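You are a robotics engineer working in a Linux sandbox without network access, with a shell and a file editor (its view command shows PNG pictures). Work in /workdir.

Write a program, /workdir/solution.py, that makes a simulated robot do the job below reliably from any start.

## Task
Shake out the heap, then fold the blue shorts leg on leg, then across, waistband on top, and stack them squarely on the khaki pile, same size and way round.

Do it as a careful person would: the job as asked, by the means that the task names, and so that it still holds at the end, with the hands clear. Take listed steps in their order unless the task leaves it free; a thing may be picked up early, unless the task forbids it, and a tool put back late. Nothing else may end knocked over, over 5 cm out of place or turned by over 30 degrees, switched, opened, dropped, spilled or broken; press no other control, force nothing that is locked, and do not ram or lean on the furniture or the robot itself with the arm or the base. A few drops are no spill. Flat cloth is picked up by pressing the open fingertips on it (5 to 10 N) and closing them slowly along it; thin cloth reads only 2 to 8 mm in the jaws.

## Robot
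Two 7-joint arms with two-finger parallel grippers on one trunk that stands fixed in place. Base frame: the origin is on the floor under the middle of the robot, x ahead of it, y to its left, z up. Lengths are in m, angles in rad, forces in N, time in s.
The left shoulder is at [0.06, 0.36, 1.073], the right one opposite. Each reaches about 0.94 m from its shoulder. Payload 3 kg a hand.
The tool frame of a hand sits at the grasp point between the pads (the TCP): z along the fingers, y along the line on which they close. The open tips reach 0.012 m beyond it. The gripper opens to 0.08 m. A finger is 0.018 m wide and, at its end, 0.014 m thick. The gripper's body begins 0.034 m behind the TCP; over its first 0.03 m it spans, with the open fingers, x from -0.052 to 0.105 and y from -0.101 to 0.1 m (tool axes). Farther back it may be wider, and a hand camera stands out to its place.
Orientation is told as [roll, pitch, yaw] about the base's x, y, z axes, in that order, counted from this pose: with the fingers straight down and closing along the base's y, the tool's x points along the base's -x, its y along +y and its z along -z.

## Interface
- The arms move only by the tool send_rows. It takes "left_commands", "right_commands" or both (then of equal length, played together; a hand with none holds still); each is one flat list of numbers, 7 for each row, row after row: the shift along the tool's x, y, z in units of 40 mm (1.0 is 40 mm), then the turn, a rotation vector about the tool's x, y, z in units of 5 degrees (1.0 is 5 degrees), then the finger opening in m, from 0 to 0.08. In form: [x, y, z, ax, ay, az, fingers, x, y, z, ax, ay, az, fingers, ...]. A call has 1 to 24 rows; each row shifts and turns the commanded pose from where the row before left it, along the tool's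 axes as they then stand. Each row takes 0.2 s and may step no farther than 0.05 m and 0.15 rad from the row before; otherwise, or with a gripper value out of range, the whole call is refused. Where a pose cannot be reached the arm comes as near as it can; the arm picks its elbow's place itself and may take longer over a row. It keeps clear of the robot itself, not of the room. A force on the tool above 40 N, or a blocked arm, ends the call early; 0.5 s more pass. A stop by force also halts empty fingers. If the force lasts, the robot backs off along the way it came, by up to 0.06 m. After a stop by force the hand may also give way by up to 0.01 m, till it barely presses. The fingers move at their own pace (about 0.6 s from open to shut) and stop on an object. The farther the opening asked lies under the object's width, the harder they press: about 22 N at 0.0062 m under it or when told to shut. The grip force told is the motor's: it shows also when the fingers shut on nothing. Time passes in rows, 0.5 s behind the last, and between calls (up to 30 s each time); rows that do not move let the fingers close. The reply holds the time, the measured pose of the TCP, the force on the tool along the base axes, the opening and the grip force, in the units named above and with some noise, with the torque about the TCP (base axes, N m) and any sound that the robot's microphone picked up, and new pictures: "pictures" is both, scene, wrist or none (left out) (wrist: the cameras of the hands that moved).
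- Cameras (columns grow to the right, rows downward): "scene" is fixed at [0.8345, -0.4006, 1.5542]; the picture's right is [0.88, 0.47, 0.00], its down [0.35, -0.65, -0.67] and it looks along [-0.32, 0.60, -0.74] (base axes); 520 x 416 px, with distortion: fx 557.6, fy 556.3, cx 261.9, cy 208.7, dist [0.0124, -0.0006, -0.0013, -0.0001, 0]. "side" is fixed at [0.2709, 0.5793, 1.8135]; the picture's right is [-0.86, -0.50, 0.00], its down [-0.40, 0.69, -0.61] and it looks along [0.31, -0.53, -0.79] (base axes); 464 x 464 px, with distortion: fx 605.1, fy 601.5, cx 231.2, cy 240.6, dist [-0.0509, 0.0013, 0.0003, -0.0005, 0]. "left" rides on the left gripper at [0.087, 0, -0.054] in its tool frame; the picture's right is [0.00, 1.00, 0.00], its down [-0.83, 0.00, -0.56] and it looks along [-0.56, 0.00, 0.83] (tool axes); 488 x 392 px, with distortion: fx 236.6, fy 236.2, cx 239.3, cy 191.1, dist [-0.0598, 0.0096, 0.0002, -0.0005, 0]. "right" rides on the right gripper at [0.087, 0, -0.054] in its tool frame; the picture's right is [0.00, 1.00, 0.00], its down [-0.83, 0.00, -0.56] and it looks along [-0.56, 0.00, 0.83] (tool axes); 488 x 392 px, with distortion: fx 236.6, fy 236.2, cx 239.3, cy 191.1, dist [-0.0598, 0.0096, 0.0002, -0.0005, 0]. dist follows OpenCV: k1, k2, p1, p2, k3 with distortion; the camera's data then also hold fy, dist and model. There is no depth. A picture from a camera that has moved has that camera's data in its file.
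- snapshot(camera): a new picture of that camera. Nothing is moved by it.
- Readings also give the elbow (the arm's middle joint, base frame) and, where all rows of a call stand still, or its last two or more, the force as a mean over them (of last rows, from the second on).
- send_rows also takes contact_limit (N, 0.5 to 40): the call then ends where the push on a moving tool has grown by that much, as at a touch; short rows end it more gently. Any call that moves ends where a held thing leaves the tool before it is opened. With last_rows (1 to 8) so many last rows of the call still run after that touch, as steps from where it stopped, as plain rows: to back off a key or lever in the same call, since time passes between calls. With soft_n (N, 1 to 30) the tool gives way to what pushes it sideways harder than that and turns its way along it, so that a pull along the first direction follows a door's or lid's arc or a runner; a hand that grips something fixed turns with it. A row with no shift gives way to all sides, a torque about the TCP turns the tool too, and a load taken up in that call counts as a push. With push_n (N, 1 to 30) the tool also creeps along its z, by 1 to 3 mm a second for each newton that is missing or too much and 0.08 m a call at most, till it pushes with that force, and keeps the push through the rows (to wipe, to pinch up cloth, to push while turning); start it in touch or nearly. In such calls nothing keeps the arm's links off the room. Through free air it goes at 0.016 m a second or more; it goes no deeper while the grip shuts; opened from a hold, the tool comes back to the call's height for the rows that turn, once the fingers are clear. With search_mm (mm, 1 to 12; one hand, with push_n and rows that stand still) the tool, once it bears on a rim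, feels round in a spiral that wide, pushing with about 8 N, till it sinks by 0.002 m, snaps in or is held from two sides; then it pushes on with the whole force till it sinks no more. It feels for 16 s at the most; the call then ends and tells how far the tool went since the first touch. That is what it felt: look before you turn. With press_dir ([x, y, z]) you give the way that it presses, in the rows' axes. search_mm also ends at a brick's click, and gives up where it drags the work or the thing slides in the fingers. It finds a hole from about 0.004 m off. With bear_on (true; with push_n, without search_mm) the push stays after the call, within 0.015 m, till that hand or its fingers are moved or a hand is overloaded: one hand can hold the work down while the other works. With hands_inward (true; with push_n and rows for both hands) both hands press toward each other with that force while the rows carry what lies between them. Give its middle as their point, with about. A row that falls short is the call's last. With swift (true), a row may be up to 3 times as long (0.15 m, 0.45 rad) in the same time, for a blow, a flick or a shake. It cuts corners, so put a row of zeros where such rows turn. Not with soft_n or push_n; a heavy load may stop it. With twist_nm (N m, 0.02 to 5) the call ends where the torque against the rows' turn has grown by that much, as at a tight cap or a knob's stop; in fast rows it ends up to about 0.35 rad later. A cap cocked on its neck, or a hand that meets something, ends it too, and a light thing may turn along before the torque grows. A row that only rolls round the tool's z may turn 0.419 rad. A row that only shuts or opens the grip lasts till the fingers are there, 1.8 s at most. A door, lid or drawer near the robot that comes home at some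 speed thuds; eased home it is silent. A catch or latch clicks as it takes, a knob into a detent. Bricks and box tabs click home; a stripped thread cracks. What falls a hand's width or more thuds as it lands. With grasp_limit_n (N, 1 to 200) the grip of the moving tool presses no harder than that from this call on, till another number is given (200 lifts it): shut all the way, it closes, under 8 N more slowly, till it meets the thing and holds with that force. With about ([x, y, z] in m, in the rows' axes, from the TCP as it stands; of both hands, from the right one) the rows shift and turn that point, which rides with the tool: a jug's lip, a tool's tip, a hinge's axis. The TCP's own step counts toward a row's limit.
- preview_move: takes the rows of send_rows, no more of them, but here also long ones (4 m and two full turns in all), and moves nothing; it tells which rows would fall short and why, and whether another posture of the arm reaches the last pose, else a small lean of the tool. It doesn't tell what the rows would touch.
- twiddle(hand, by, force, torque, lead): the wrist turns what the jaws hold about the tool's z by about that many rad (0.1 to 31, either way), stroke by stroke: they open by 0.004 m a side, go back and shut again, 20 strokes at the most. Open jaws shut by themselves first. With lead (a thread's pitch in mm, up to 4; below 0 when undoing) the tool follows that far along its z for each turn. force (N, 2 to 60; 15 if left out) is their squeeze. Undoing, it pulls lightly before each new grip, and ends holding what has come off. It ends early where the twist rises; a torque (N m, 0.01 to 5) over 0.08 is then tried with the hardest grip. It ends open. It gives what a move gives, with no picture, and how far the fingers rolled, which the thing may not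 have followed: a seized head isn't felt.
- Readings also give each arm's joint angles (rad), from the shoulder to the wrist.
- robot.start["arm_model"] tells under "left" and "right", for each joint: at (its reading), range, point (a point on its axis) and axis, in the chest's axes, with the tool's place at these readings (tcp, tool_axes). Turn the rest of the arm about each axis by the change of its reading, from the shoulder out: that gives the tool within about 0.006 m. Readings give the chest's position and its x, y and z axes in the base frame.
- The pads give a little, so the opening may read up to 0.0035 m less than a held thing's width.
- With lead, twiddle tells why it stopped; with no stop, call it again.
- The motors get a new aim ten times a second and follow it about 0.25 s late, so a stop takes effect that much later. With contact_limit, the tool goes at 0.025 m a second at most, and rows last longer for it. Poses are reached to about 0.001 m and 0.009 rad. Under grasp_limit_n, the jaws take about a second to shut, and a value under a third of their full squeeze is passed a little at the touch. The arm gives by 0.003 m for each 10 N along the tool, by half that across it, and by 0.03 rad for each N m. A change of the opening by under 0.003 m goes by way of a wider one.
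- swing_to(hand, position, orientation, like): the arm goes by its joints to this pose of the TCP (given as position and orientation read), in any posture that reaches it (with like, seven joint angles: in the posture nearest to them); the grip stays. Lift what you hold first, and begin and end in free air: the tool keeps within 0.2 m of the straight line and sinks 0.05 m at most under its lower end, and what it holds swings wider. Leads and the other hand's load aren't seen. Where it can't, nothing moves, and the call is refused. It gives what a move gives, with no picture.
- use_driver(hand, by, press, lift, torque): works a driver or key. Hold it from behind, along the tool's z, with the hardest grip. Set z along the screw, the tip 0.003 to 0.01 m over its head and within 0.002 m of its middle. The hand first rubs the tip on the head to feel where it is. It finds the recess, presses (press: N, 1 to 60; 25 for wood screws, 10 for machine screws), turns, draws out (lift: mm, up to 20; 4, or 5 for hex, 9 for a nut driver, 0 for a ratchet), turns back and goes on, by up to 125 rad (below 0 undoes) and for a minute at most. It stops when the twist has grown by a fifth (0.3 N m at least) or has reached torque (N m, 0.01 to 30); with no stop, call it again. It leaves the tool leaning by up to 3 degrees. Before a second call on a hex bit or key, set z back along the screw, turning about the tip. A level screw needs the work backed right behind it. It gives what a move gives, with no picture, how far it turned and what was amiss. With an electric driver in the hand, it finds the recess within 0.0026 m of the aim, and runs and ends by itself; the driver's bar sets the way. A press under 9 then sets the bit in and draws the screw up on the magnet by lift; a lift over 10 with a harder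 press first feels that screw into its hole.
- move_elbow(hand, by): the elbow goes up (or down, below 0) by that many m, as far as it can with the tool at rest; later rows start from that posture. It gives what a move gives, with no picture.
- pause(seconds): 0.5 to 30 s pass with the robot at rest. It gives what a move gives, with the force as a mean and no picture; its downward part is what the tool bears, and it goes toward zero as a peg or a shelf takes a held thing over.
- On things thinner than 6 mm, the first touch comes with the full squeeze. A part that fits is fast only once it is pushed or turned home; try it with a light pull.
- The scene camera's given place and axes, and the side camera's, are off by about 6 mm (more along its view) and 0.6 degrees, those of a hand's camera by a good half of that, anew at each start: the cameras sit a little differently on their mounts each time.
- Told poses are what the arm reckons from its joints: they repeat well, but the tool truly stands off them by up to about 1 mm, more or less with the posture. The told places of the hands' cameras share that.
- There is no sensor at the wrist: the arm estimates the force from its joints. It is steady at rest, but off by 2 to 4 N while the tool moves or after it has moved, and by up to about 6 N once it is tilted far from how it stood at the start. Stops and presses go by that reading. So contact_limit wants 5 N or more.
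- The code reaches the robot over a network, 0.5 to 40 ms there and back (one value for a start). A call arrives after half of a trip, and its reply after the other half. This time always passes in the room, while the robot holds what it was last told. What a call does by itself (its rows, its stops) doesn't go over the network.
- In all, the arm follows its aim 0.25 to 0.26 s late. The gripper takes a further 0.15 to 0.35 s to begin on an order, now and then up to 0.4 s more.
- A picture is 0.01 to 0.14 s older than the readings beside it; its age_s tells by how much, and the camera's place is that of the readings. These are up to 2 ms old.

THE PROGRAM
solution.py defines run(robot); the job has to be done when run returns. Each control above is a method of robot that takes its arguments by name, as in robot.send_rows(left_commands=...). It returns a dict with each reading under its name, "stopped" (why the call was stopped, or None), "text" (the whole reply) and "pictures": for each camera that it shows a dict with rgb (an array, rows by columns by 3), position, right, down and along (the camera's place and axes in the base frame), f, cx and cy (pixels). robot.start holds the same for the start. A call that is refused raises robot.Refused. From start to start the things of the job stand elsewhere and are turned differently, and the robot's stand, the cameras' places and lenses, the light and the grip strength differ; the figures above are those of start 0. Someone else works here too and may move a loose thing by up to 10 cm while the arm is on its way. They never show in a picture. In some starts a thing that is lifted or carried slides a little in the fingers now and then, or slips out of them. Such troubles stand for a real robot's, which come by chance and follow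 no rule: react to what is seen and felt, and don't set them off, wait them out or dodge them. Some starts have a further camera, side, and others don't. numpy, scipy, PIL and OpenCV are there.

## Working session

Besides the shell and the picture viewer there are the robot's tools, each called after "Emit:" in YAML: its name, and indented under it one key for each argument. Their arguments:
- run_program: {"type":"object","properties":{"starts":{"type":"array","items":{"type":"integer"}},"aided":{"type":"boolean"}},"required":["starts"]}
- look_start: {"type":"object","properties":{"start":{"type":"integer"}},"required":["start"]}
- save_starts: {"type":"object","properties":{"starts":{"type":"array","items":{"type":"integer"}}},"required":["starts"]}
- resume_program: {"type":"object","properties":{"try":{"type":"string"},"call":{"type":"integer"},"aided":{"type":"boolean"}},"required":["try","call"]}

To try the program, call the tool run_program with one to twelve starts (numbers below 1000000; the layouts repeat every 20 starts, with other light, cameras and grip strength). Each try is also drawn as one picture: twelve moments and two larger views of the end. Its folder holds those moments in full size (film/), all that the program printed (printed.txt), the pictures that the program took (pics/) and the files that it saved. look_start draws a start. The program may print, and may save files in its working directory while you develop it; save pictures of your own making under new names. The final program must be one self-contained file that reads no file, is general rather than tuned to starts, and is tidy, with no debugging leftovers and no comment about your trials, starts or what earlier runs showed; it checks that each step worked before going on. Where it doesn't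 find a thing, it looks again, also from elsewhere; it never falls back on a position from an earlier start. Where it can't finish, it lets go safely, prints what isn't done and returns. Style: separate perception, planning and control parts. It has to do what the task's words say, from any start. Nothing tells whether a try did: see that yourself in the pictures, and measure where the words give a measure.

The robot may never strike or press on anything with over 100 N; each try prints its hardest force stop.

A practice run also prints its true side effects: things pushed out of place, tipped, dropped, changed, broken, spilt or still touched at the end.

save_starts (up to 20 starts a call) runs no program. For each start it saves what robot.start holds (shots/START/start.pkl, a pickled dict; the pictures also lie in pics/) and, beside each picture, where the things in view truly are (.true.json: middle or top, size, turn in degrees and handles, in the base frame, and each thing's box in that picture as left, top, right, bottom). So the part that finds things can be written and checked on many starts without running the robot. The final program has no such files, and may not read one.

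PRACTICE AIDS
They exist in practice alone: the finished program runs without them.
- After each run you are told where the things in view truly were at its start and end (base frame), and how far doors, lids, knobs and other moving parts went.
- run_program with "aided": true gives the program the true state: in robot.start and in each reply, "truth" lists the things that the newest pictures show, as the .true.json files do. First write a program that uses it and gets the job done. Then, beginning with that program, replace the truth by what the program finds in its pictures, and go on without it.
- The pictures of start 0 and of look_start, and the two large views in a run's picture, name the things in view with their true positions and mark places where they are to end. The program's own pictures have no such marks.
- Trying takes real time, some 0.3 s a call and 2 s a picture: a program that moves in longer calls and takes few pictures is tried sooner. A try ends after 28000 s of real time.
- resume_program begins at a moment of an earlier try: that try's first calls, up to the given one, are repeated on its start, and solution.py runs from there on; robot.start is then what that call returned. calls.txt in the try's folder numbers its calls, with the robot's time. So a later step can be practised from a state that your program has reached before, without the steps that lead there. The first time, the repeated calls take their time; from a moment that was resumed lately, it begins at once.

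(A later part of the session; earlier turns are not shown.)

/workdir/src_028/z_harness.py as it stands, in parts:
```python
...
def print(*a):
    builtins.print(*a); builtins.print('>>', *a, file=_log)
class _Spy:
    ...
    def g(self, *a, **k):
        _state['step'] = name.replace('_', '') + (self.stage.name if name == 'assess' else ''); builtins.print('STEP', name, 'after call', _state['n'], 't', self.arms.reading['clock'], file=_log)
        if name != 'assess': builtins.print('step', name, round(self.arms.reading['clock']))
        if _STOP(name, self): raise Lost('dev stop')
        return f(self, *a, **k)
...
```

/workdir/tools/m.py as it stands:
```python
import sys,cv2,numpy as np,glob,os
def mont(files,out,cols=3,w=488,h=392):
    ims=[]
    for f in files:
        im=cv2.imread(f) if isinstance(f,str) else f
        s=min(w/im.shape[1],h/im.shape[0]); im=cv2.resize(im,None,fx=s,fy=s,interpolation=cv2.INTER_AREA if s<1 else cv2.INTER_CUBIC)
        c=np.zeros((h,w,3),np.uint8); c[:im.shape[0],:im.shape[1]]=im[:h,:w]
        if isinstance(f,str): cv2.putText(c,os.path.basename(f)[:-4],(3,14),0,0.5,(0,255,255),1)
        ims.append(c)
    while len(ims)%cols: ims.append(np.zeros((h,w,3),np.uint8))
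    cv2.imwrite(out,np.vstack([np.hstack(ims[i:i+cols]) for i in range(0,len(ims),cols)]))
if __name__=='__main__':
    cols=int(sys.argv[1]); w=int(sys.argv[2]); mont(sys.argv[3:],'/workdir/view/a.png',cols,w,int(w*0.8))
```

```bash
cd /workdir; grep -c "leant" runs/028_*/log.txt | tr '\n' ' '; echo; grep -h SHELF runs/028_*/log.txt | sort -k2 -n | head -8; grep -h SHELF runs/028_*/log.txt | awk '{print $NF}' | sort | uniq -c; cat tools/fin.py tools/endv.py; cat /tmp/E26.py | head -4; ls runs/028_start102 runs/028_start83; cat tools/kv.py tools/pk3.py
```

```text
runs/028_start102/log.txt:0 runs/028_start103/log.txt:0 runs/028_start104/log.txt:0 runs/028_start105/log.txt:0 runs/028_start78/log.txt:0 runs/028_start83/log.txt:0 runs/028_start86/log.txt:0 runs/028_start87/log.txt:0 runs/028_start89/log.txt:0 runs/028_start90/log.txt:0 runs/028_start91/log.txt:0 runs/028_start92/log.txt:0 
SHELF 0.038 left [0.585 0.003 1.12 ] foldacross
SHELF 0.038 left [0.585 0.003 1.12 ] foldacross
SHELF 0.038 left [0.585 0.005 1.12 ] foldacross
SHELF 0.038 left [0.585 0.005 1.12 ] foldacross
SHELF 0.038 left [0.585 0.005 1.12 ] foldacross
SHELF 0.038 left [0.585 0.005 1.12 ] foldacross
SHELF 0.038 left [0.585 0.005 1.12 ] foldacross
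SHELF 0.038 left [0.585 0.005 1.12 ] foldacross
      2 assessHALF
      1 assessHEAP
     24 checkstack
     24 foldacross
      1 foldlegs
      2 moveaside
      3 pickup
     10 returnpile
      2 shakeout
      8 spreadbyhems
     30 spreadbywaistband
import sys,numpy as np
# end truths: start: (corners, neck, pile centre, pile yaw)
exec(open(sys.argv[1]).read())
I=lambda a: ' '.join(f'{x*1000:4.0f}' for x in np.ravel(a))
for k,(c,n,p,yaw) in E.items():
    h=np.radians(yaw+90); R=np.array([[np.cos(h),np.sin(h)],[-np.sin(h),np.cos(h)]])
    o=(np.array(c+[n])[:,:2]-p)@R.T
    print(k,'far',I([o[:,0].max()-.139]),'left(neck)',I([o[4,1]-.1585]),'right',I([-o[:,1].min()-.1585]),'| hems',I(o[:2]),'waist',I(o[2:4]),'neck',I(o[4]))
import sys,glob,json,numpy as np,cv2
sys.path.insert(0,'/workdir/tools')
from cls import s
exec(open(sys.argv[1]).read()); batch=sys.argv[2]
def load(f):
    p=json.load(open(f[:-4]+'.json')); p['rgb']=cv2.imread(f); return p
ims=[]
for k,(c,n,p,yaw) in E.items():
    f=sorted(glob.glob(f'/workdir/runs/{batch}_start{k}/pics/*_left.png'))[-1]; pic=load(f)
    P=s.Frame(np.array(p),np.radians(yaw+90)); g=np.linspace(0.2,-0.2,400); X,Y=np.meshgrid(g,g,indexing='ij')
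    W=P.to_base(np.stack([X,Y],-1)); u,v=s.project(pic,np.dstack([W,np.full(X.shape,0.795)]))
    im=cv2.remap(pic['rgb'],u,v,cv2.INTER_CUBIC); im=(255*(im/255.)**0.7).astype(np.uint8)
    cv2.rectangle(im,(200-158,200-139),(200+158,200+139),(0,255,255),1); cv2.putText(im,str(k),(5,390),0,0.7,(255,255,255),2); ims.append(im)
while len(ims)%4: ims.append(0*ims[0])
cv2.imwrite('/workdir/view/a.png',np.vstack([np.hstack(ims[i:i+4]) for i in range(0,len(ims),4)]))
E={90:([[0.596,0.473,0.786],[0.632,0.442,0.787],[0.682,0.581,0.801],[0.663,0.598,0.814]],[0.642,0.759,0.798],[0.548,0.582],-78),
91:([[0.618,0.417,0.783],[0.628,0.409,0.802],[0.67,0.56,0.799],[0.669,0.54,0.795]],[0.652,0.721,0.804],[0.551,0.541],-83),
92:([[0.558,0.482,0.784],[0.592,0.413,0.778],[0.656,0.545,0.799],[0.65,0.563,0.799]],[0.666,0.728,0.8],[0.53,0.575],-91),
93:([[0.617,0.433,0.792],[0.594,0.448,0.789],[0.673,0.567,0.815],[0.682,0.564,0.799]],[0.657,0.741,0.79],[0.546,0.576],-85),
runs/028_start102:
calls.txt
film
film.png
k01_assessHEAP.pkl
k02_shakeout.pkl
k03_shakeout.pkl
k04_assessLAID.pkl
k05_assessFLAT.pkl
k06_assessHALF.pkl
k07_assessHALF.pkl
k08_foldacross.pkl
k09_foldacross.pkl
k10_checkstack.pkl
k11_checkstack.pkl
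k12_checkstack.pkl
k13_assessHALF.pkl
k14_assessHEAP.pkl
k15_returnpile.pkl
k16_assessHEAP.pkl
k17_shakeout.pkl
k18_shakeout.pkl
k19_assessLAID.pkl
k20_assessFLAT.pkl
k21_assessFLAT.pkl
k22_assessHALF.pkl
k23_assessHALF.pkl
k24_foldacross.pkl
k25_foldacross.pkl
k26_checkstack.pkl
k27_checkstack.pkl
k28_checkstack.pkl
k29_assessHALF.pkl
k30_assessHEAP.pkl
k31_returnpile.pkl
k32_assessHEAP.pkl
log.txt
pics
printed.txt
solution.py

runs/028_start83:
calls.txt
film
film.png
k01_assessHEAP.pkl
k02_shakeout.pkl
k03_shakeout.pkl
k04_assessLAID.pkl
k05_shakeout.pkl
k06_shakeout.pkl
k07_assessLAID.pkl
k08_assessLAID.pkl
k09_assessFLAT.pkl
k10_shakeout.pkl
k11_assessLAID.pkl
k12_assessFLAT.pkl
k13_shakeout.pkl
k14_assessLAID.pkl
k15_assessLAID.pkl
k16_assessFLAT.pkl
log.txt
pics
printed.txt
solution.py
import sys,glob,pickle,os
os.chdir('/tmp')
sys.path[:0]=['/workdir/tools','/workdir/dev']
from cam import *
from m import mont
from b2 import hand_free
def mosaic(pics,z=0.754,x0=0.2,x1=0.95,y0=-0.27,y1=0.63,res=0.002):
    xs=np.arange(x1,x0,-res); ys=np.arange(y1,y0,-res); X,Y=np.meshgrid(xs,ys,indexing='ij'); P=np.stack([X,Y,np.full_like(X,z)],-1)
    best=np.full(X.shape,1e9); out=np.zeros(X.shape+(3,),np.uint8)
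    for p in pics:
        uv=proj(p,P).astype(np.float32); seen=cv2.remap(hand_free(p),uv[...,0],uv[...,1],cv2.INTER_NEAREST)>0
        seen&=((P-p['position'])@p['along'])>0.01
        d=np.where(seen,np.linalg.norm(P-p['position'],axis=-1),1e9); im=cv2.remap(p['rgb'],uv[...,0],uv[...,1],cv2.INTER_CUBIC)
        k=d<best; out[k]=im[k]; best=np.minimum(best,d)
    out=(255*(out/255.)**0.75).astype(np.uint8)
    return out,(lambda q:(int(round((y1-q[1])/res)),int(round((x1-q[0])/res))))
def show(f,cams=None,**kw):
    d=pickle.load(open(f,'rb')); tag=f.split('_')[-1][:-4]
    if cams is None: cams=['left','right']
    im,px=mosaic([d['pics'][c] for c in cams if c in d['pics']],**kw); im=im[...,::-1].copy()
    if d['truth']:
        for i,c in enumerate(d['truth']['own_corners']):
            if c[2]<0.85: cv2.circle(im,px(c),3,(0,0,255) if i<2 else (0,255,0),-1); cv2.putText(im,str(i),px(c),0,0.5,(255,255,255))
    cv2.putText(im,f.split('/')[-2][4:]+' '+f.split('/')[-1][:-4],(3,14),0,0.5,(0,255,255)); return im
if __name__=='__main__':
    cols=int(sys.argv[1]); w=int(sys.argv[2]); fs=[f for a in sys.argv[3:] for f in sorted(glob.glob('/workdir/runs/'+a))]
    mont([show(f) for f in fs],'/workdir/view/a.png',cols,w,int(w*0.834))
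import sys; sys.path.insert(0,'/workdir/tools')
from cls import *
I=lambda a: ' '.join(f'{x*1000:4.0f}' for x in a)
R=[]
for r in [r for a in sys.argv[1:] for r in sorted(glob.glob('/workdir/runs/'+a))]:
    cs=sorted(glob.glob(r+'/k*checkstack*'))
    for i in range(0,len(cs),3):
        ds=[pickle.load(open(f,'rb')) for f in cs[i:i+3]]; d=ds[0]; k=d['khaki']; t=d['truth']; n=int(cs[i].split('/')[-1][1:3])
        E=s.find_pile(s.View([pickle.load(open(glob.glob(r+f'/k{n-3:02d}*')[0],'rb'))['pics']['left']],s.PILE_TOP))
        P=s.Frame(np.array(k['centre'][:2]),np.radians(k['yaw']+90))
        pts=P.to_own(np.array(t['corners']+t['own_corners']+[t['neck']])[:,:2]); e=np.r_[pts.max(0),-pts.min(0)]-np.tile([.139,.1585],2)
        sh=s.View([x['pics']['left'] for x in ds],s.draped_height(E)).shorts; own=E.to_own(sh.points)
        mx=np.r_[own.max(0),-own.min(0)]-np.tile(s.PILE_HALF_SIZE,2); v=np.r_[np.percentile(own, 99.9, axis=0), -np.percentile(own, 0.1, axis=0)]-np.tile(s.PILE_HALF_SIZE,2)
        print(r[-2:],'true',I(e),' pct',I(v),' max',I(mx),' est',I(P.to_own(E.origin)),'khaki',k['size'] if 'size' in k else ''); R.append(np.r_[e,v,mx])
R=np.array(R); print('mean',I(R.mean(0))); print('sd  ',I(R.std(0))); print('max-true',I((R[:,8:]-R[:,:4]).mean(0)),'sd',I((R[:,8:]-R[:,:4]).std(0)))
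```

```bash
cd /workdir; grep -n -B14 -A3 "Setback" runs/028_start86/log.txt | grep -v "KEEP" | cut -c1-220 | head -70; grep -n -B10 -A2 "Setback" runs/028_start83/log.txt | cut -c1-220
```

```text
123-#46 send 9r real 81 t 125.8 L[0.7814, 0.3134, 0.765] g0.0119 F[-2.5, 0.9, 3.6] R[0.7668, -0.0097, 0.7653] g0.0082 F[-1.9, 2.8, 6.4]
124-   q [0.726, 1.3, -0.986, 1.328, 1.112, 1.1, -2.021] [0.209, 1.335, 0.552, 0.806, -0.6, 1.114, -0.888]
125-   T [[0.309, -0.116, 0.76], [0.418, 0.387, 0.751], [0.789, 0.329, 0.773], [0.768, -0.019, 0.764]] neck [0.785, 0.15, 0.756] open 0.81 top 0.788
126-#47 send 2r real 19 t 126.9 L[0.7811, 0.3136, 0.8818] g0.0119 F[-0.2, -0.4, -0.9] R[0.7661, -0.0097, 0.8815] g0.0065 F[0.7, 0.6, 0.6]
127-   q [0.791, 1.136, -1.105, 1.386, 1.018, 1.239, -2.009] [0.166, 1.122, 0.59, 0.916, -0.56, 1.232, -0.878]
128-   T [[0.341, -0.105, 0.761], [0.44, 0.381, 0.751], [0.788, 0.329, 0.89], [0.765, -0.023, 0.878]] neck [0.782, 0.149, 0.865] open 0.75 top 0.902
129-SHELF 0.051 left [0.678 0.306 0.994] spreadbywaistband
130-#48 send 7r real 37 t 128.9 L[0.4204, 0.2891, 1.2682] g0.0116 F[0.2, 1.3, -1.0] R[0.4205, -0.0161, 1.2666] g0.0065 F[0.6, 1.6, -0.4]
131-   q [2.044, 0.962, -2.429, 2.068, 0.593, 1.85, -2.025] [-0.253, -0.307, 0.853, 1.77, 0.22, 1.571, -0.993]
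132-   T [[0.397, -0.122, 0.793], [0.433, 0.317, 0.817], [0.426, 0.305, 1.277], [0.418, -0.029, 1.262]] neck [0.352, 0.139, 1.247] open 0.13 top 1.286
133-#49 send 1r real 28 t 130.7 L[0.4197, 0.3086, 1.268] g0.0116 F[-0.9, -0.4, -1.5] R[0.4186, -0.0355, 1.2687] g0.0 F[0.4, 1.1, 0.3]
134-   q [2.03, 0.946, -2.443, 2.079, 0.569, 1.836, -2.058] [-0.243, -0.346, 0.799, 1.799, 0.239, 1.588, -1.044]
135-    | stopped in row 1 (right hand): the held thing left the tool; the commanded pose is now the measured one
136-   T [[0.391, 0.284, 0.756], [0.311, 0.362, 0.83], [0.427, 0.324, 1.277], [0.535, 0.311, 0.948]] neck [0.464, 0.279, 1.117] open 0.13 top 1.278
137:>> Setback: the right hand holds no cloth.
138-#50 send 5r real 37 t 133.3 L[0.4198, 0.3083, 1.2681] g0.0116 F[0.2, 0.0, -1.5] R[0.4183, -0.0357, 1.3766] g0.0796 F[-0.8, 0.3, 0.8]
139-   q [2.03, 0.946, -2.443, 2.077, 0.571, 1.836, -2.058] [-0.246, -0.161, 0.855, 1.379, 0.12, 1.869, -0.937]
140-   T [[0.419, 0.257, 0.752], [0.39, 0.362, 0.819], [0.427, 0.324, 1.277], [0.443, 0.161, 0.954]] neck [0.427, 0.224, 1.124] open 0.11 top 1.278
--
156-   q [1.604, 0.843, -2.079, 2.264, 0.723, 1.426, -2.365] [-1.682, -0.857, 2.482, 1.883, 0.813, 0.689, -1.248]
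157-   T [[0.492, 0.041, 0.763], [0.493, 0.303, 0.751], [0.502, 0.46, 1.122], [0.578, 0.336, 0.792]] neck [0.54, 0.391, 0.961] open 0.3 top 1.122
158-#57 send 9r real 47 t 151.1 L[0.4996, 0.4479, 1.1114] g0.0068 F[-1.2, 0.9, -0.6] R[0.484, 0.0858, 0.7652] g0.0041 F[-2.4, 0.0, 8.3]
159-   q [1.604, 0.843, -2.079, 2.264, 0.723, 1.426, -2.365] [-1.682, -0.857, 2.482, 1.883, 0.817, 0.686, -1.248]
160-   T [[0.483, 0.052, 0.781], [0.493, 0.303, 0.751], [0.502, 0.46, 1.122], [0.577, 0.329, 0.795]] neck [0.539, 0.391, 0.96] open 0.28 top 1.122
161-#58 send 3r real 31 t 153.0 L[0.5, 0.4201, 1.0002] g0.0068 F[-1.1, 0.7, 0.1] R[0.4835, 0.0863, 0.9619] g0.0037 F[1.0, -1.3, -1.1]
162-   q [1.614, 0.859, -1.857, 2.436, 0.895, 1.206, -2.375] [-1.466, -0.517, 2.185, 1.913, 0.51, 0.974, -1.07]
163-   T [[0.481, 0.052, 0.976], [0.491, 0.295, 0.751], [0.502, 0.432, 1.011], [0.573, 0.299, 0.799]] neck [0.521, 0.385, 0.845] open 0.25 top 1.011
164-#59 send 4r real 40 t 155.6 L[0.5, 0.4192, 1.0803] g0.0799 F[-0.4, 0.2, 0.1] R[0.4833, 0.0866, 0.9623] g0.0037 F[1.9, -0.2, -0.8]
165-   q [1.658, 0.88, -2.032, 2.33, 0.784, 1.381, -2.335] [-1.466, -0.515, 2.185, 1.913, 0.51, 0.974, -1.07]
166-   T [[0.481, 0.053, 0.977], [0.49, 0.295, 0.751], [0.59, 0.434, 0.784], [0.571, 0.299, 0.797]] neck [0.501, 0.331, 0.775] open 0.26 top 0.983
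167-#60 send 13r real 64 t 159.3 L[0.4203, 0.599, 1.0996] g0.0799 F[0.0, 1.9, -0.4] R[0.4466, 0.1784, 1.3255] g0.0037 F[-1.2, -2.5, -1.0]
168-   q [1.194, 0.965, -2.08, 2.32, 0.803, 1.477, -1.248] [-1.063, -0.058, 1.965, 1.592, 0.143, 0.962, -0.698]
169-   T [[0.442, 0.142, 1.32], [0.53, 0.199, 0.752], [0.355, 0.197, 0.762], [0.334, 0.229, 0.907]] neck [0.419, 0.1, 0.815] open 0.14 top 1.334
170:>> Setback: the right arm fell short of its path.
171-STEP shake_out after call 60 t 159.3
172-#61 send 4r real 21 t 160.8 L[0.4202, 0.5991, 1.0996] g0.0799 F[0.0, 0.8, 0.2] R[0.4189, 0.2403, 1.5198] g0.0037 F[-2.0, -1.8, -2.3]
173-   q [1.194, 0.965, -2.08, 2.32, 0.803, 1.475, -1.248] [-1.293, -0.325, 2.025, 1.056, 0.475, 0.972, -0.73]
174-   T [[0.417, 0.208, 1.502], [0.378, 0.332, 0.862], [0.355, 0.308, 0.892], [0.372, 0.328, 1.103]] neck [0.353, 0.192, 1.01] open 0.11 top 1.525
175-#62 send 4r real 14 t 161.9 L[0.4204, 0.5988, 1.0997] g0.0799 F[0.0, 1.3, 0.3] R[0.4194, 0.2407, 1.4177] g0.0037 F[-0.4, -1.3, -1.7]
176-   q [1.194, 0.965, -2.08, 2.32, 0.803, 1.477, -1.248] [-0.953, -0.106, 1.922, 1.539, 0.183, 0.607, -0.644]
177-   T [[0.417, 0.208, 1.4], [0.391, 0.275, 0.755], [0.383, 0.24, 0.787], [0.351, 0.302, 0.995]] neck [0.409, 0.157, 0.91] open 0.1 top 1.423
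178:>> Setback: the right arm fell short of its path.
179-#63 swin 0r real 63 t 166.9 L[0.4604, 0.2999, 1.1193] g0.0799 F[1.2, 0.9, -0.1] R[0.4193, 0.2405, 1.4177] g0.0037 F[-2.2, -1.9, -2.0]
180-   q [0.066, -0.473, 0.073, 2.421, 0.037, 1.194, 0.119] [-0.949, -0.105, 1.92, 1.541, 0.18, 0.604, -0.642]
181-   T [[0.417, 0.208, 1.4], [0.491, 0.26, 0.754], [0.496, 0.245, 0.796], [0.353, 0.213, 1.012]] neck [0.502, 0.164, 0.922] open 0.11 top 1.423
464-   q [0.291, 0.735, -0.241, 1.501, 0.202, 0.93, -1.623] [0.187, 1.045, 0.487, 1.012, -0.456, 1.185, -0.899]
465-   T [[0.341, -0.089, 0.752], [0.404, 0.446, 0.764], [0.788, 0.305, 0.886], [0.757, -0.02, 0.895]] neck [0.783, 0.144, 0.854] open 0.79 top 0.901
466-SHELF 0.056 left [0.671 0.288 0.994] spreadbywaistband
467-#170 send 7r real 18 t 451.9 L[0.4223, 0.2874, 1.2695] g0.0078 F[1.2, 0.1, -2.4] R[0.4188, -0.0187, 1.265] g0.0033 F[-1.0, 0.5, -0.4]
468-   q [0.457, -0.583, -0.178, 2.112, -0.098, 1.604, -1.267] [-0.093, -0.271, 0.728, 1.782, 0.175, 1.562, -0.946]
469-   T [[0.38, -0.068, 0.794], [0.372, 0.367, 0.825], [0.439, 0.304, 1.272], [0.418, -0.022, 1.278]] neck [0.443, 0.144, 1.229] open 0.14 top 1.284
470-#171 send 1r real 17 t 453.8 L[0.421, 0.3075, 1.2712] g0.0 F[-0.5, 0.3, 1.1] R[0.4186, -0.0379, 1.2664] g0.0033 F[-0.3, -3.3, -0.4]
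471-   q [0.443, -0.593, -0.206, 2.11, -0.112, 1.62, -1.297] [-0.091, -0.312, 0.684, 1.819, 0.192, 1.569, -0.997]
472-    | stopped in row 1 (left hand): the held thing left the tool; the commanded pose is now the measured one
473-   T [[0.415, -0.214, 0.826], [0.389, -0.094, 0.751], [0.489, 0.08, 0.97], [0.418, -0.041, 1.279]] neck [0.435, 0.049, 1.112] open 0.16 top 1.285
474:>> Setback: the left hand holds no cloth.
475-#172 send 5r real 21 t 455.9 L[0.4211, 0.3072, 1.3795] g0.0799 F[-0.4, 0.5, -0.5] R[0.4186, -0.0377, 1.2664] g0.0033 F[-1.6, -1.9, -2.5]
476-   q [0.452, -0.468, -0.197, 1.719, -0.091, 1.883, -1.316] [-0.091, -0.312, 0.684, 1.819, 0.194, 1.567, -0.997]
```

```bash
cd /workdir; python tools/pk3.py '028_*'; python tools/kv.py 4 480 '028_start83/k*assess[LF]*' '028_start89/k*assess[LF]*' '028_start86/k*assess[LF]*'
```

```text
02 true    8   14  -26  -13  pct   -1   12   -7  -14  max    5   15   -6  -12  est    6    5 khaki [0.317, 0.278, 0.016]
02 true   16   25  -20  -13  pct    9   17   -9  -15  max   13   19   -6  -12  est    8    6 khaki [0.317, 0.278, 0.016]
03 true   -5   -6  -20   -6  pct   -6   -6   -3  -12  max   -5   -4   -0   -9  est    2   -3 khaki [0.317, 0.278, 0.016]
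04 true   -0  -17   -8    2  pct   -8   -7   -1   -8  max   -6   -6    2   -6  est    2   -4 khaki [0.317, 0.278, 0.016]
05 true    4    2  -17    0  pct   -4    3   -0   -5  max    0    5    2   -3  est    2   -3 khaki [0.317, 0.278, 0.016]
78 true   -3    4  -12   12  pct   -4    2   -4    5  max   -2    5   -2    7  est    4   -2 khaki [0.317, 0.278, 0.016]
86 true    3   -9   -7    3  pct   -3   -8    1    1  max   -1   -6    2    3  est    0    3 khaki [0.317, 0.278, 0.016]
87 true   -2    2   -4  -10  pct   -4    2    8   -7  max   -2    4    9   -4  est    1   -0 khaki [0.317, 0.278, 0.016]
89 true  -15   -9   -2   -4  pct  -14   -6    9   -7  max  -12   -4   10   -4  est   -1   -4 khaki [0.317, 0.278, 0.016]
90 true  -17    5    2  -13  pct  -15    4    7  -18  max  -13    7    9  -15  est   -7   -4 khaki [0.317, 0.278, 0.016]
91 true   -2   -8   -4   -3  pct   -2   -6   -2   -4  max    2   -5   -0   -2  est    2   -5 khaki [0.317, 0.278, 0.016]
92 true   -2    3  -13   -5  pct   -4    6    1  -14  max   -2    7    3  -12  est    0   -6 khaki [0.317, 0.278, 0.016]
mean   -1    1  -11   -4   -5    1   -0   -8   -2    3    2   -6
sd      9   11    8    7    6    8    5    6    7    8    5    6
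max-true   -1    2   13   -1 sd    3    4    5    4
```

View /workdir/view/a.png

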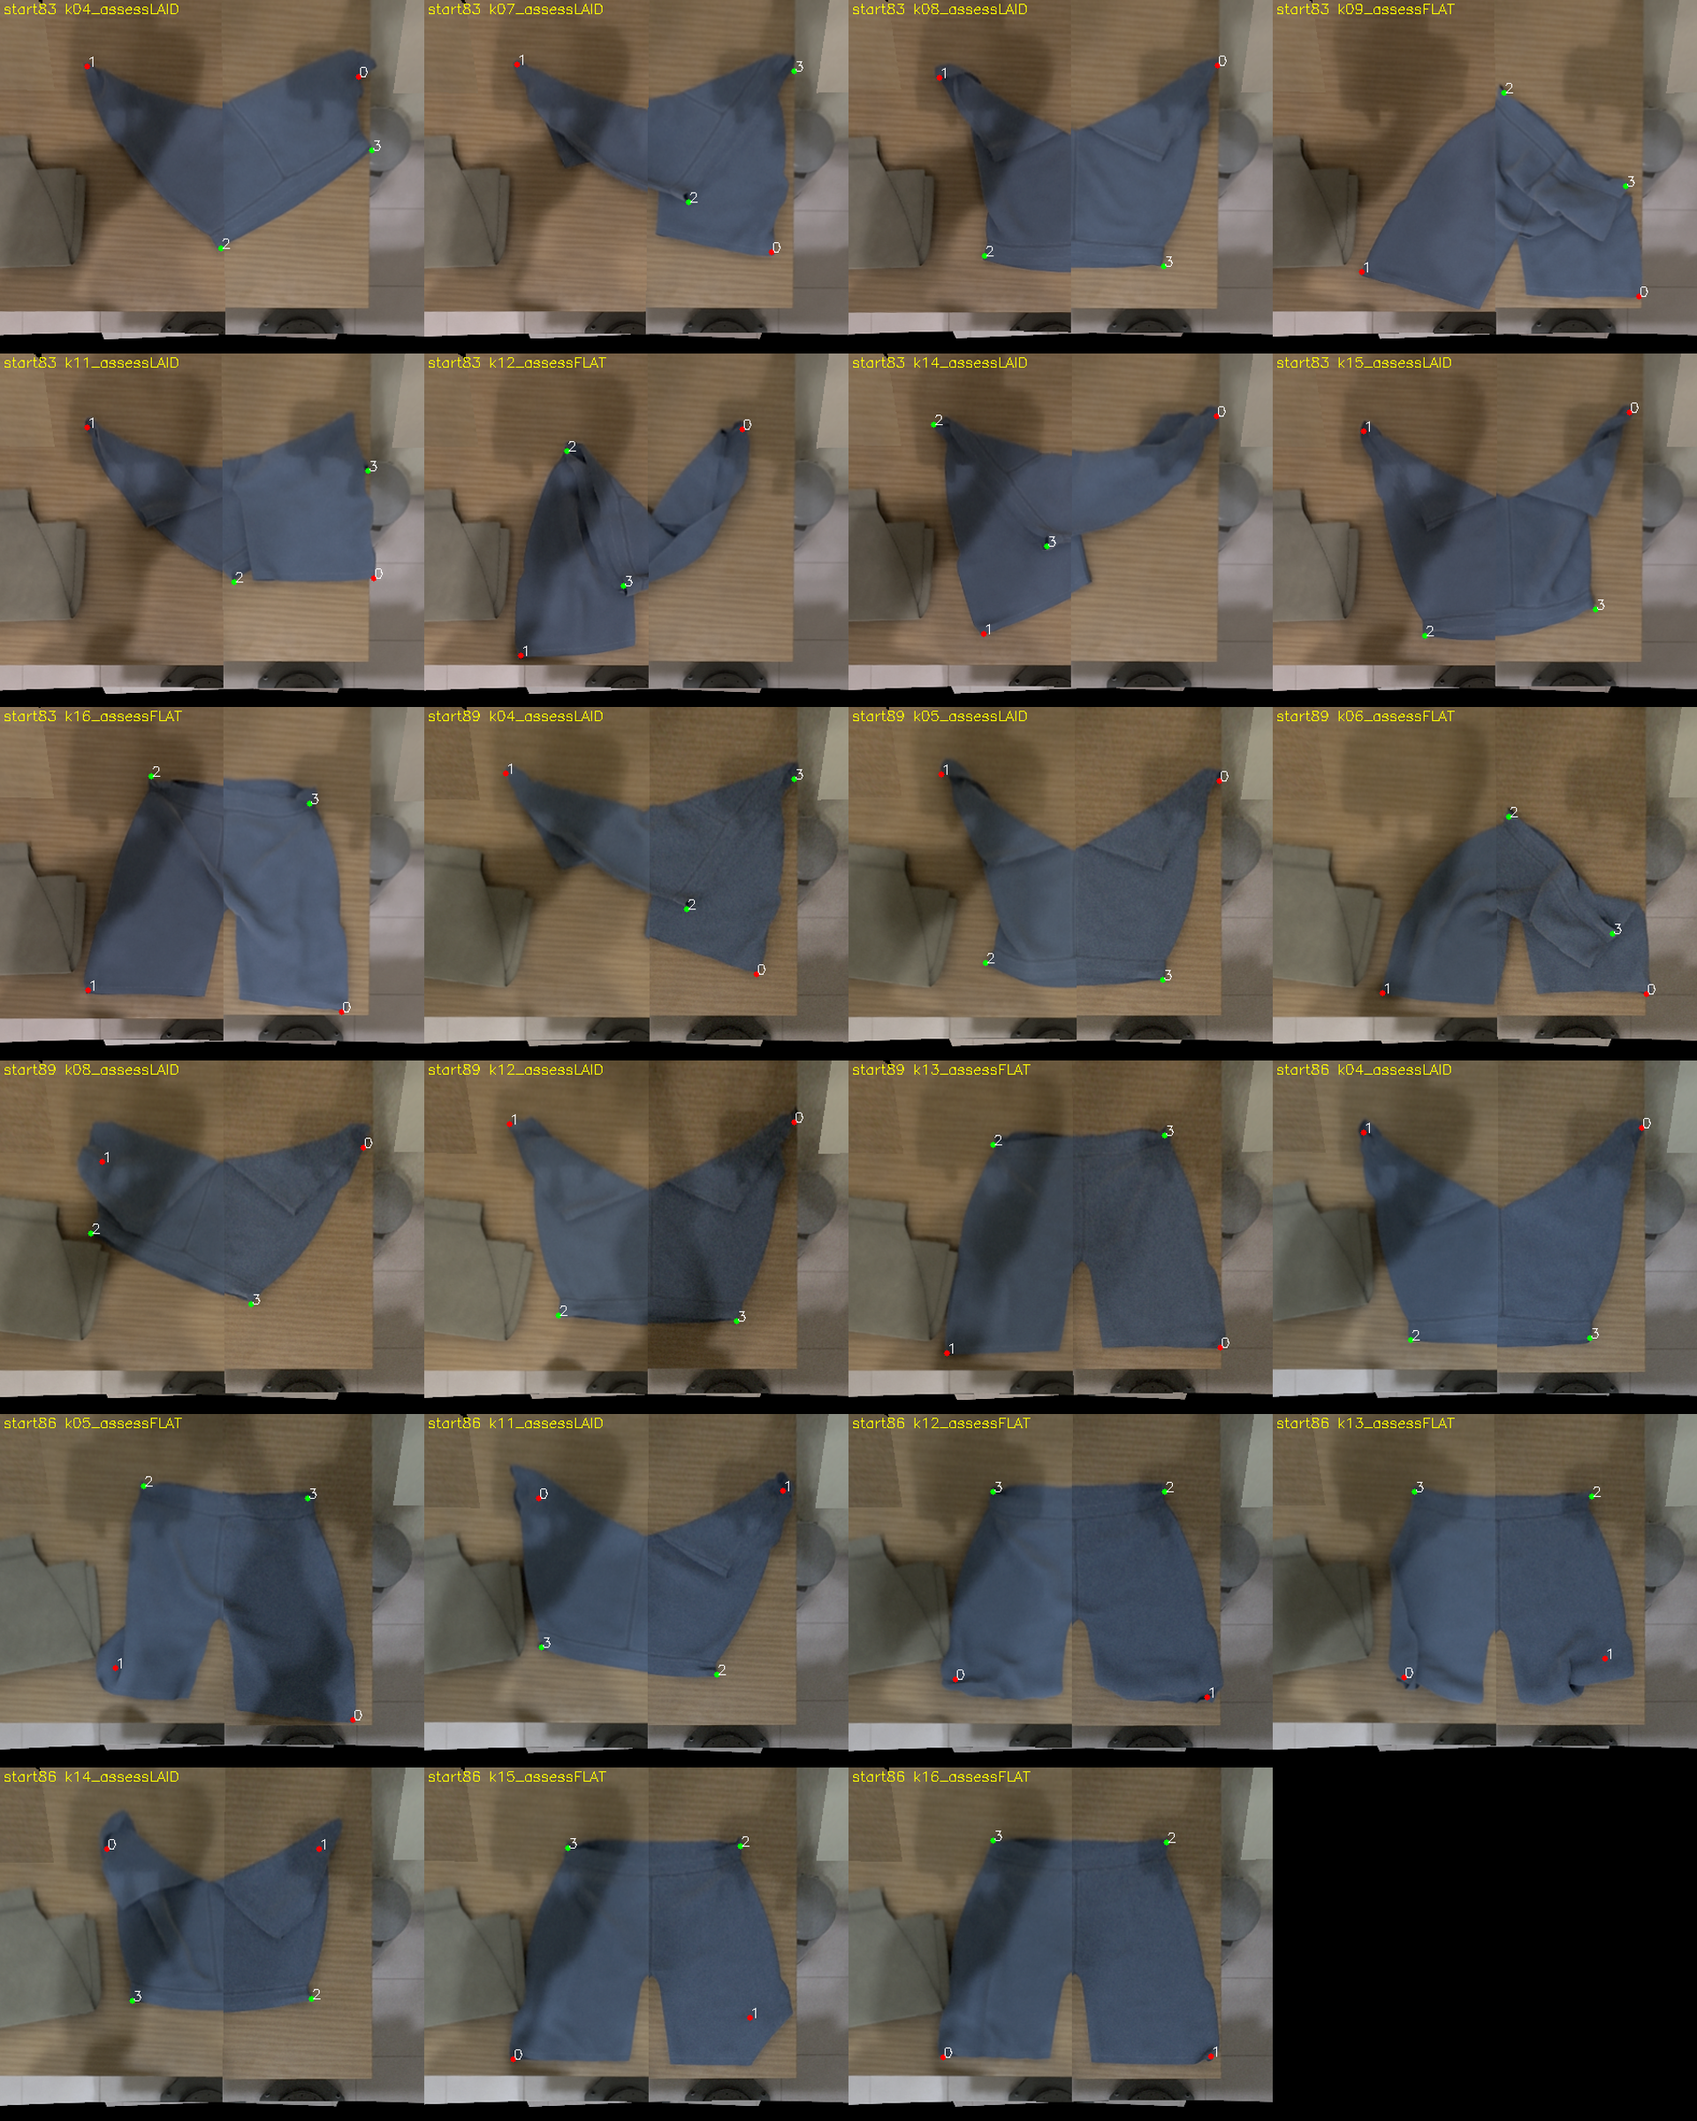

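```bash
cd /workdir; for s in 83:8 89:5; do n=${s%:*}; k=${s#*:}; awk "/^KEEP $k /{p=1} /^KEEP $((k+1)) /{p=0} p" runs/028_start$n/log.txt | grep -v "^   q\|SHELF" | cut -c1-190; echo ----; done
```

```text
KEEP 8 assessLAID after call 71
STEP spread_by_waistband after call 71 t 179.9
#72 send 9r real 19 t 183.6 L[0.411, 0.3184, 0.7674] g0.05 F[0.5, 1.4, 0.5] R[0.4086, -0.0105, 0.7666] g0.05 F[-0.9, -0.6, 2.6]
   T [[0.811, -0.152, 0.766], [0.785, 0.439, 0.771], [0.407, 0.343, 0.754], [0.386, -0.038, 0.765]] neck [0.382, 0.145, 0.752] open 0.66 top 0.783
#73 send 3r real 14 t 184.7 L[0.4113, 0.3186, 0.7652] g0.05 F[-0.7, 0.8, 4.1] R[0.4084, -0.0102, 0.7655] g0.05 F[-3.0, -0.8, 4.6]
   T [[0.811, -0.152, 0.766], [0.785, 0.439, 0.771], [0.407, 0.343, 0.754], [0.386, -0.037, 0.765]] neck [0.382, 0.145, 0.752] open 0.66 top 0.783
#74 send 9r real 177 t 197.9 L[0.4121, 0.3184, 0.7653] g0.0048 F[0.4, -0.4, 5.7] R[0.4091, -0.0105, 0.7659] g0.0074 F[-1.4, -1.2, 6.5]
   T [[0.804, -0.154, 0.767], [0.778, 0.44, 0.771], [0.398, 0.333, 0.76], [0.393, -0.026, 0.771]] neck [0.382, 0.138, 0.752] open 0.64 top 0.783
#75 send 2r real 33 t 200.0 L[0.4121, 0.3179, 0.8842] g0.003 F[0.2, 0.6, 0.3] R[0.4109, -0.0115, 0.8847] g0.003 F[-0.9, -1.7, 1.3]
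   T [[0.763, -0.152, 0.767], [0.751, 0.429, 0.771], [0.403, 0.336, 0.879], [0.393, -0.021, 0.886]] neck [0.356, 0.152, 0.829] open 0.6 top 0.895
#76 send 5r real 28 t 201.5 L[0.4234, 0.2878, 1.27] g0.003 F[0.8, 0.3, -1.3] R[0.4234, -0.0192, 1.2706] g0.003 F[-1.8, 0.9, -0.6]
   T [[0.472, -0.056, 0.808], [0.474, 0.339, 0.786], [0.414, 0.308, 1.266], [0.406, -0.029, 1.273]] neck [0.347, 0.138, 1.199] open 0.16 top 1.281
#77 send 1r real 18 t 203.1 L[0.423, 0.3031, 1.2701] g0.003 F[1.0, -2.8, -2.2] R[0.4234, -0.0349, 1.2704] g0.003 F[0.0, 3.7, -0.4]
    | stopped in row 1 (left hand): the force on the tool changed by as much as was asked; the commanded pose now lies on the row's line, as far along as the tool got
   T [[0.463, -0.106, 0.81], [0.472, 0.367, 0.787], [0.413, 0.323, 1.265], [0.406, -0.045, 1.273]] neck [0.363, 0.136, 1.23] open 0.15 top 1.281
#78 send 16r real 77 t 208.6 L[0.4207, 0.2991, 1.2677] g0.003 F[1.1, 0.4, -2.6] R[0.4221, -0.0325, 1.2673] g0.003 F[-1.2, -0.8, -2.2]
   T [[0.296, -0.108, 0.818], [0.351, 0.363, 0.785], [0.412, 0.32, 1.264], [0.403, -0.043, 1.273]] neck [0.348, 0.135, 1.236] open 0.24 top 1.278
#79 send 19r real 70 t 213.2 L[0.7601, 0.3076, 0.7758] g0.003 F[-1.4, -0.4, -0.6] R[0.7608, -0.0256, 0.777] g0.003 F[0.1, 0.9, 0.6]
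   T [[0.321, -0.147, 0.752], [0.31, 0.43, 0.758], [0.752, 0.332, 0.771], [0.739, -0.04, 0.788]] neck [0.757, 0.144, 0.77] open 0.88 top 0.791
#80 send 5r real 33 t 216.2 L[0.7721, 0.308, 0.8834] g0.0799 F[0.3, 1.0, 0.8] R[0.7732, -0.0258, 0.8838] g0.0799 F[-0.5, 0.0, 2.1]
   T [[0.321, -0.147, 0.752], [0.314, 0.431, 0.758], [0.773, 0.309, 0.776], [0.716, -0.039, 0.879]] neck [0.754, 0.13, 0.79] open 0.87 top 0.884
STEP assess after call 80 t 216.2
#81 send 7r real 31 t 219.0 L[0.44, 0.331, 1.1708] g0.0799 F[-0.7, 1.5, -0.6] R[0.442, -0.0207, 1.1696] g0.0799 F[-2.1, -0.6, 1.2]
   T [[0.321, -0.147, 0.752], [0.374, 0.441, 0.758], [0.753, 0.14, 0.772], [0.555, -0.119, 0.778]] neck [0.628, 0.001, 0.762] open 0.69 top 0.821
----
KEEP 5 assessLAID after call 43
STEP spread_by_waistband after call 43 t 124.5
#44 send 9r real 12 t 128.3 L[0.4063, 0.3012, 0.7652] g0.0494 F[-0.5, -0.2, 3.5] R[0.3913, -0.0147, 0.7677] g0.0499 F[1.1, -1.0, 0.3]
   T [[0.793, -0.156, 0.764], [0.807, 0.434, 0.775], [0.408, 0.34, 0.755], [0.372, -0.036, 0.763]] neck [0.359, 0.15, 0.751] open 0.64 top 0.786
#45 send 3r real 16 t 129.4 L[0.4064, 0.3011, 0.765] g0.0494 F[-1.8, 0.0, 7.1] R[0.3916, -0.0141, 0.7645] g0.0498 F[-0.5, -1.2, 7.3]
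   T [[0.793, -0.156, 0.764], [0.807, 0.434, 0.775], [0.408, 0.34, 0.755], [0.373, -0.036, 0.764]] neck [0.359, 0.15, 0.751] open 0.63 top 0.786
#46 send 9r real 152 t 139.3 L[0.4064, 0.3007, 0.7652] g0.003 F[2.0, 0.3, 6.8] R[0.3923, -0.0139, 0.7647] g0.0078 F[1.5, -0.3, 6.4]
   T [[0.781, -0.16, 0.764], [0.797, 0.433, 0.775], [0.391, 0.335, 0.763], [0.376, -0.026, 0.762]] neck [0.356, 0.143, 0.752] open 0.63 top 0.785
#47 send 2r real 35 t 141.1 L[0.4062, 0.301, 0.8835] g0.0029 F[-0.3, 0.2, -0.7] R[0.3914, -0.0148, 0.8811] g0.0035 F[-0.1, -0.2, -2.4]
   T [[0.74, -0.169, 0.764], [0.769, 0.418, 0.777], [0.388, 0.321, 0.874], [0.378, -0.026, 0.883]] neck [0.339, 0.138, 0.824] open 0.58 top 0.894
#48 send 5r real 32 t 142.6 L[0.4215, 0.2878, 1.2706] g0.0029 F[0.0, -0.9, -3.0] R[0.4223, -0.0185, 1.2683] g0.0035 F[0.2, -2.0, -2.8]
   T [[0.474, -0.064, 0.8], [0.49, 0.288, 0.79], [0.4, 0.301, 1.265], [0.41, -0.031, 1.27]] neck [0.364, 0.125, 1.19] open 0.14 top 1.281
#49 send 1r real 18 t 144.1 L[0.4211, 0.3003, 1.2696] g0.0029 F[-1.9, -4.0, -2.1] R[0.4215, -0.0292, 1.2687] g0.0035 F[0.0, 1.8, -2.3]
    | stopped in row 1 (left hand): the force on the tool changed by as much as was asked; the commanded pose now lies on the row's line, as far along as the tool got
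   T [[0.492, -0.102, 0.805], [0.512, 0.288, 0.791], [0.4, 0.314, 1.263], [0.409, -0.042, 1.271]] neck [0.371, 0.125, 1.214] open 0.14 top 1.281
#50 send 16r real 90 t 149.7 L[0.4209, 0.295, 1.2694] g0.0029 F[0.8, -1.9, -3.2] R[0.4222, -0.0283, 1.2682] g0.0037 F[2.5, -0.4, -2.8]
   T [[0.286, -0.125, 0.823], [0.32, 0.319, 0.791], [0.398, 0.308, 1.26], [0.411, -0.04, 1.271]] neck [0.358, 0.121, 1.215] open 0.3 top 1.282
#51 send 19r real 91 t 154.9 L[0.7622, 0.3019, 0.7779] g0.0029 F[-2.5, -2.6, -2.0] R[0.7622, -0.0248, 0.7774] g0.0038 F[0.2, 1.9, 1.6]
   T [[0.342, -0.161, 0.76], [0.309, 0.377, 0.755], [0.745, 0.32, 0.765], [0.751, -0.036, 0.777]] neck [0.764, 0.127, 0.778] open 0.85 top 0.793
#52 send 5r real 42 t 158.5 L[0.7733, 0.3016, 0.8846] g0.0797 F[-0.1, -1.1, -2.5] R[0.7742, -0.0245, 0.8843] g0.0797 F[0.8, 0.7, -0.2]
   T [[0.342, -0.161, 0.76], [0.309, 0.377, 0.755], [0.763, 0.307, 0.784], [0.726, -0.035, 0.877]] neck [0.758, 0.125, 0.796] open 0.84 top 0.883
STEP assess after call 52 t 158.5
#53 send 3r real 14 t 159.8 L[0.5769, 0.3015, 0.9612] g0.0797 F[1.2, -0.4, -2.1] R[0.7739, -0.0248, 0.8841] g0.0797 F[-0.1, 0.5, -1.5]
   T [[0.342, -0.161, 0.76], [0.309, 0.377, 0.755], [0.765, 0.306, 0.783], [0.726, -0.035, 0.877]] neck [0.759, 0.124, 0.795] open 0.84 top 0.883
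#54 swin 0r real 38 t 163.2 L[0.4603, 0.3002, 1.1201] g0.0797 F[0.5, -0.3, 0.0] R[0.7741, -0.024, 0.8841] g0.0797 F[0.5, -0.7, -0.8]
   T [[0.342, -0.161, 0.76], [0.309, 0.377, 0.755], [0.766, 0.306, 0.783], [0.726, -0.034, 0.877]] neck [0.759, 0.124, 0.794] open 0.84 top 0.883
#55 send 7r real 35 t 165.9 L[0.44, 0.3304, 1.1703] g0.0797 F[-0.4, 0.6, 0.3] R[0.4417, -0.0206, 1.1698] g0.0797 F[-1.0, -1.3, -1.2]
   T [[0.341, -0.161, 0.76], [0.344, 0.398, 0.754], [0.718, 0.129, 0.78], [0.47, -0.091, 0.784]] neck [0.596, 0.007, 0.799] open 0.59 top 0.807
   T [[0.341, -0.161, 0.76], [0.344, 0.398, 0.754], [0.718, 0.129, 0.78], [0.47, -0.091, 0.784]] neck [0.596, 0.007, 0.8] open 0.59 top 0.807
----
```

```bash
cd /workdir; cat > tools/hook.py <<'E'
import sys,glob,re,numpy as np
from collections import Counter
N=Counter();H=Counter()
for r in [r for a in sys.argv[1:] for r in sorted(glob.glob('/workdir/runs/'+a))]:
    step=None; L=[]
    for l in open(r+'/log.txt'):
        if l.startswith('STEP'): step=l.split()[1]
        m=re.match(r'#(\d+) send (\d+)r.* L(\[.*?\]) g([\d.]+) F(\[.*?\]) R(\[.*?\]) g([\d.]+) F(\[.*?\])',l)
        if m: L.append([step,int(m[1]),int(m[2]),*[eval(x) for x in m.groups()[2:]],L[-1][-2] if L else None,L[-1][-1] if L else None])
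        m=re.match(r'   T (\[\[.*\]\]) neck.* top ([\d.]+)',l)
        if m and L: L[-1][-2:]=[np.array(eval(m[1])),float(m[2])]
    for a,b in zip(L,L[1:]):
        if 0.001<a[4]<0.02 and 0.001<a[7]<0.02 and b[4]>0.07 and b[7]>0.07 and a[3][2]<0.85:
            N[b[0]]+=1
            if b[0]=='spread_by_waistband' and '-v' in sys.argv:
                c=a[-2][2:]; c=c[np.argsort(-c[:,1])]; print(r[-8:],b[1],'gaps',a[4],a[7],'corner-tcp',((c-np.array([a[3],a[6]]))*1000).round().astype(int).tolist(),'HOOK' if b[-1]>0.85 else '')
            if b[-1]>0.85: H[b[0]]+=1; print(r[-14:],b[0],b[1],'top',b[-1],b[-2][b[-2][:,2].argmax()],'L',b[3],'R',b[6])
print(N,H)
E
python tools/hook.py '02[2-5]_*' '028_*'; python tools/hook.py '028_*' -v
```

```text
ns/022_start46 spread_by_waistband 51 top 0.881 [ 0.724 -0.031  0.875] L [0.7716, 0.3, 0.8822] R [0.7727, -0.0195, 0.8836]
ns/022_start53 spread_by_waistband 35 top 0.883 [ 0.712 -0.034  0.873] L [0.7706, 0.3054, 0.8818] R [0.7719, -0.0264, 0.883]
ns/023_start54 spread_by_waistband 48 top 0.87 [0.722 0.322 0.869] L [0.7714, 0.3091, 0.881] R [0.7716, -0.0288, 0.8826]
ns/025_start88 spread_by_waistband 52 top 0.884 [ 0.726 -0.035  0.879] L [0.7712, 0.3066, 0.8826] R [0.7729, -0.0244, 0.8833]
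ns/028_start83 spread_by_waistband 80 top 0.884 [ 0.716 -0.039  0.879] L [0.7721, 0.308, 0.8834] R [0.7732, -0.0258, 0.8838]
ns/028_start89 spread_by_waistband 52 top 0.883 [ 0.726 -0.035  0.877] L [0.7733, 0.3016, 0.8846] R [0.7742, -0.0245, 0.8843]
Counter({'shake_out': 92, 'spread_by_waistband': 83, 'fold_legs': 55, 'fold_across': 53, 'spread_by_hems': 49, 'check_stack': 2}) Counter({'spread_by_waistband': 6})
start102 40 gaps 0.0043 0.004 corner-tcp [[-12, 18, -7], [-14, -12, 1]] 
start102 143 gaps 0.0065 0.004 corner-tcp [[-11, 10, -10], [-17, -17, -3]] 
start102 155 gaps 0.0032 0.0045 corner-tcp [[3, 25, 17], [11, -12, 12]] 
start103 52 gaps 0.0043 0.0075 corner-tcp [[-14, 20, -14], [-1, -11, -5]] 
start104 53 gaps 0.004 0.0037 corner-tcp [[-48, 13, -10], [-8, -12, 1]] 
start104 66 gaps 0.0041 0.0046 corner-tcp [[9, 32, 18], [12, -10, 0]] 
start105 40 gaps 0.0044 0.0078 corner-tcp [[-11, 16, -12], [-18, -15, -9]] 
start105 53 gaps 0.0031 0.0039 corner-tcp [[5, 24, 11], [-2, -14, 15]] 
_start78 52 gaps 0.0043 0.0041 corner-tcp [[-9, 22, -10], [-7, -24, -7]] 
_start83 80 gaps 0.003 0.003 corner-tcp [[-8, 24, -5], [-22, -14, 11]] HOOK
ns/028_start83 spread_by_waistband 80 top 0.884 [ 0.716 -0.039  0.879] L [0.7721, 0.308, 0.8834] R [0.7732, -0.0258, 0.8838]
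_start83 116 gaps 0.003 0.0033 corner-tcp [[-18, 12, -4], [-299, 238, 19]] 
_start83 162 gaps 0.0048 0.0078 corner-tcp [[-1, 17, -11], [-29, -11, 7]] 
_start86 40 gaps 0.0044 0.0105 corner-tcp [[-9, 13, -9], [-2, 6, -5]] 
_start86 111 gaps 0.0034 0.0041 corner-tcp [[-12, 10, 6], [-6, -20, 4]] 
_start86 123 gaps 0.0041 0.0112 corner-tcp [[12, 27, 9], [5, -27, 5]] 
_start86 153 gaps 0.0034 0.0034 corner-tcp [[-10, 10, 1], [-3, -20, 1]] 
_start86 165 gaps 0.0048 0.0048 corner-tcp [[11, 16, 16], [-3, -22, 16]] 
_start87 42 gaps 0.0038 0.004 corner-tcp [[-16, 15, -4], [-11, -17, -5]] 
_start89 52 gaps 0.0029 0.0038 corner-tcp [[-17, 18, -13], [-11, -11, 0]] HOOK
ns/028_start89 spread_by_waistband 52 top 0.883 [ 0.726 -0.035  0.877] L [0.7733, 0.3016, 0.8846] R [0.7742, -0.0245, 0.8843]
_start89 122 gaps 0.0038 0.0042 corner-tcp [[1, 22, -9], [-8, -12, -10]] 
_start90 52 gaps 0.0036 0.004 corner-tcp [[-5, 11, 0], [-1, -23, -7]] 
_start91 52 gaps 0.0032 0.0042 corner-tcp [[-11, 12, -3], [-1, -18, -10]] 
_start92 53 gaps 0.0039 0.003 corner-tcp [[-13, 15, 6], [-3, -17, -13]] 
Counter({'spread_by_waistband': 23, 'shake_out': 19, 'fold_legs': 12, 'fold_across': 12, 'spread_by_hems': 9}) Counter({'spread_by_waistband': 2})
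```

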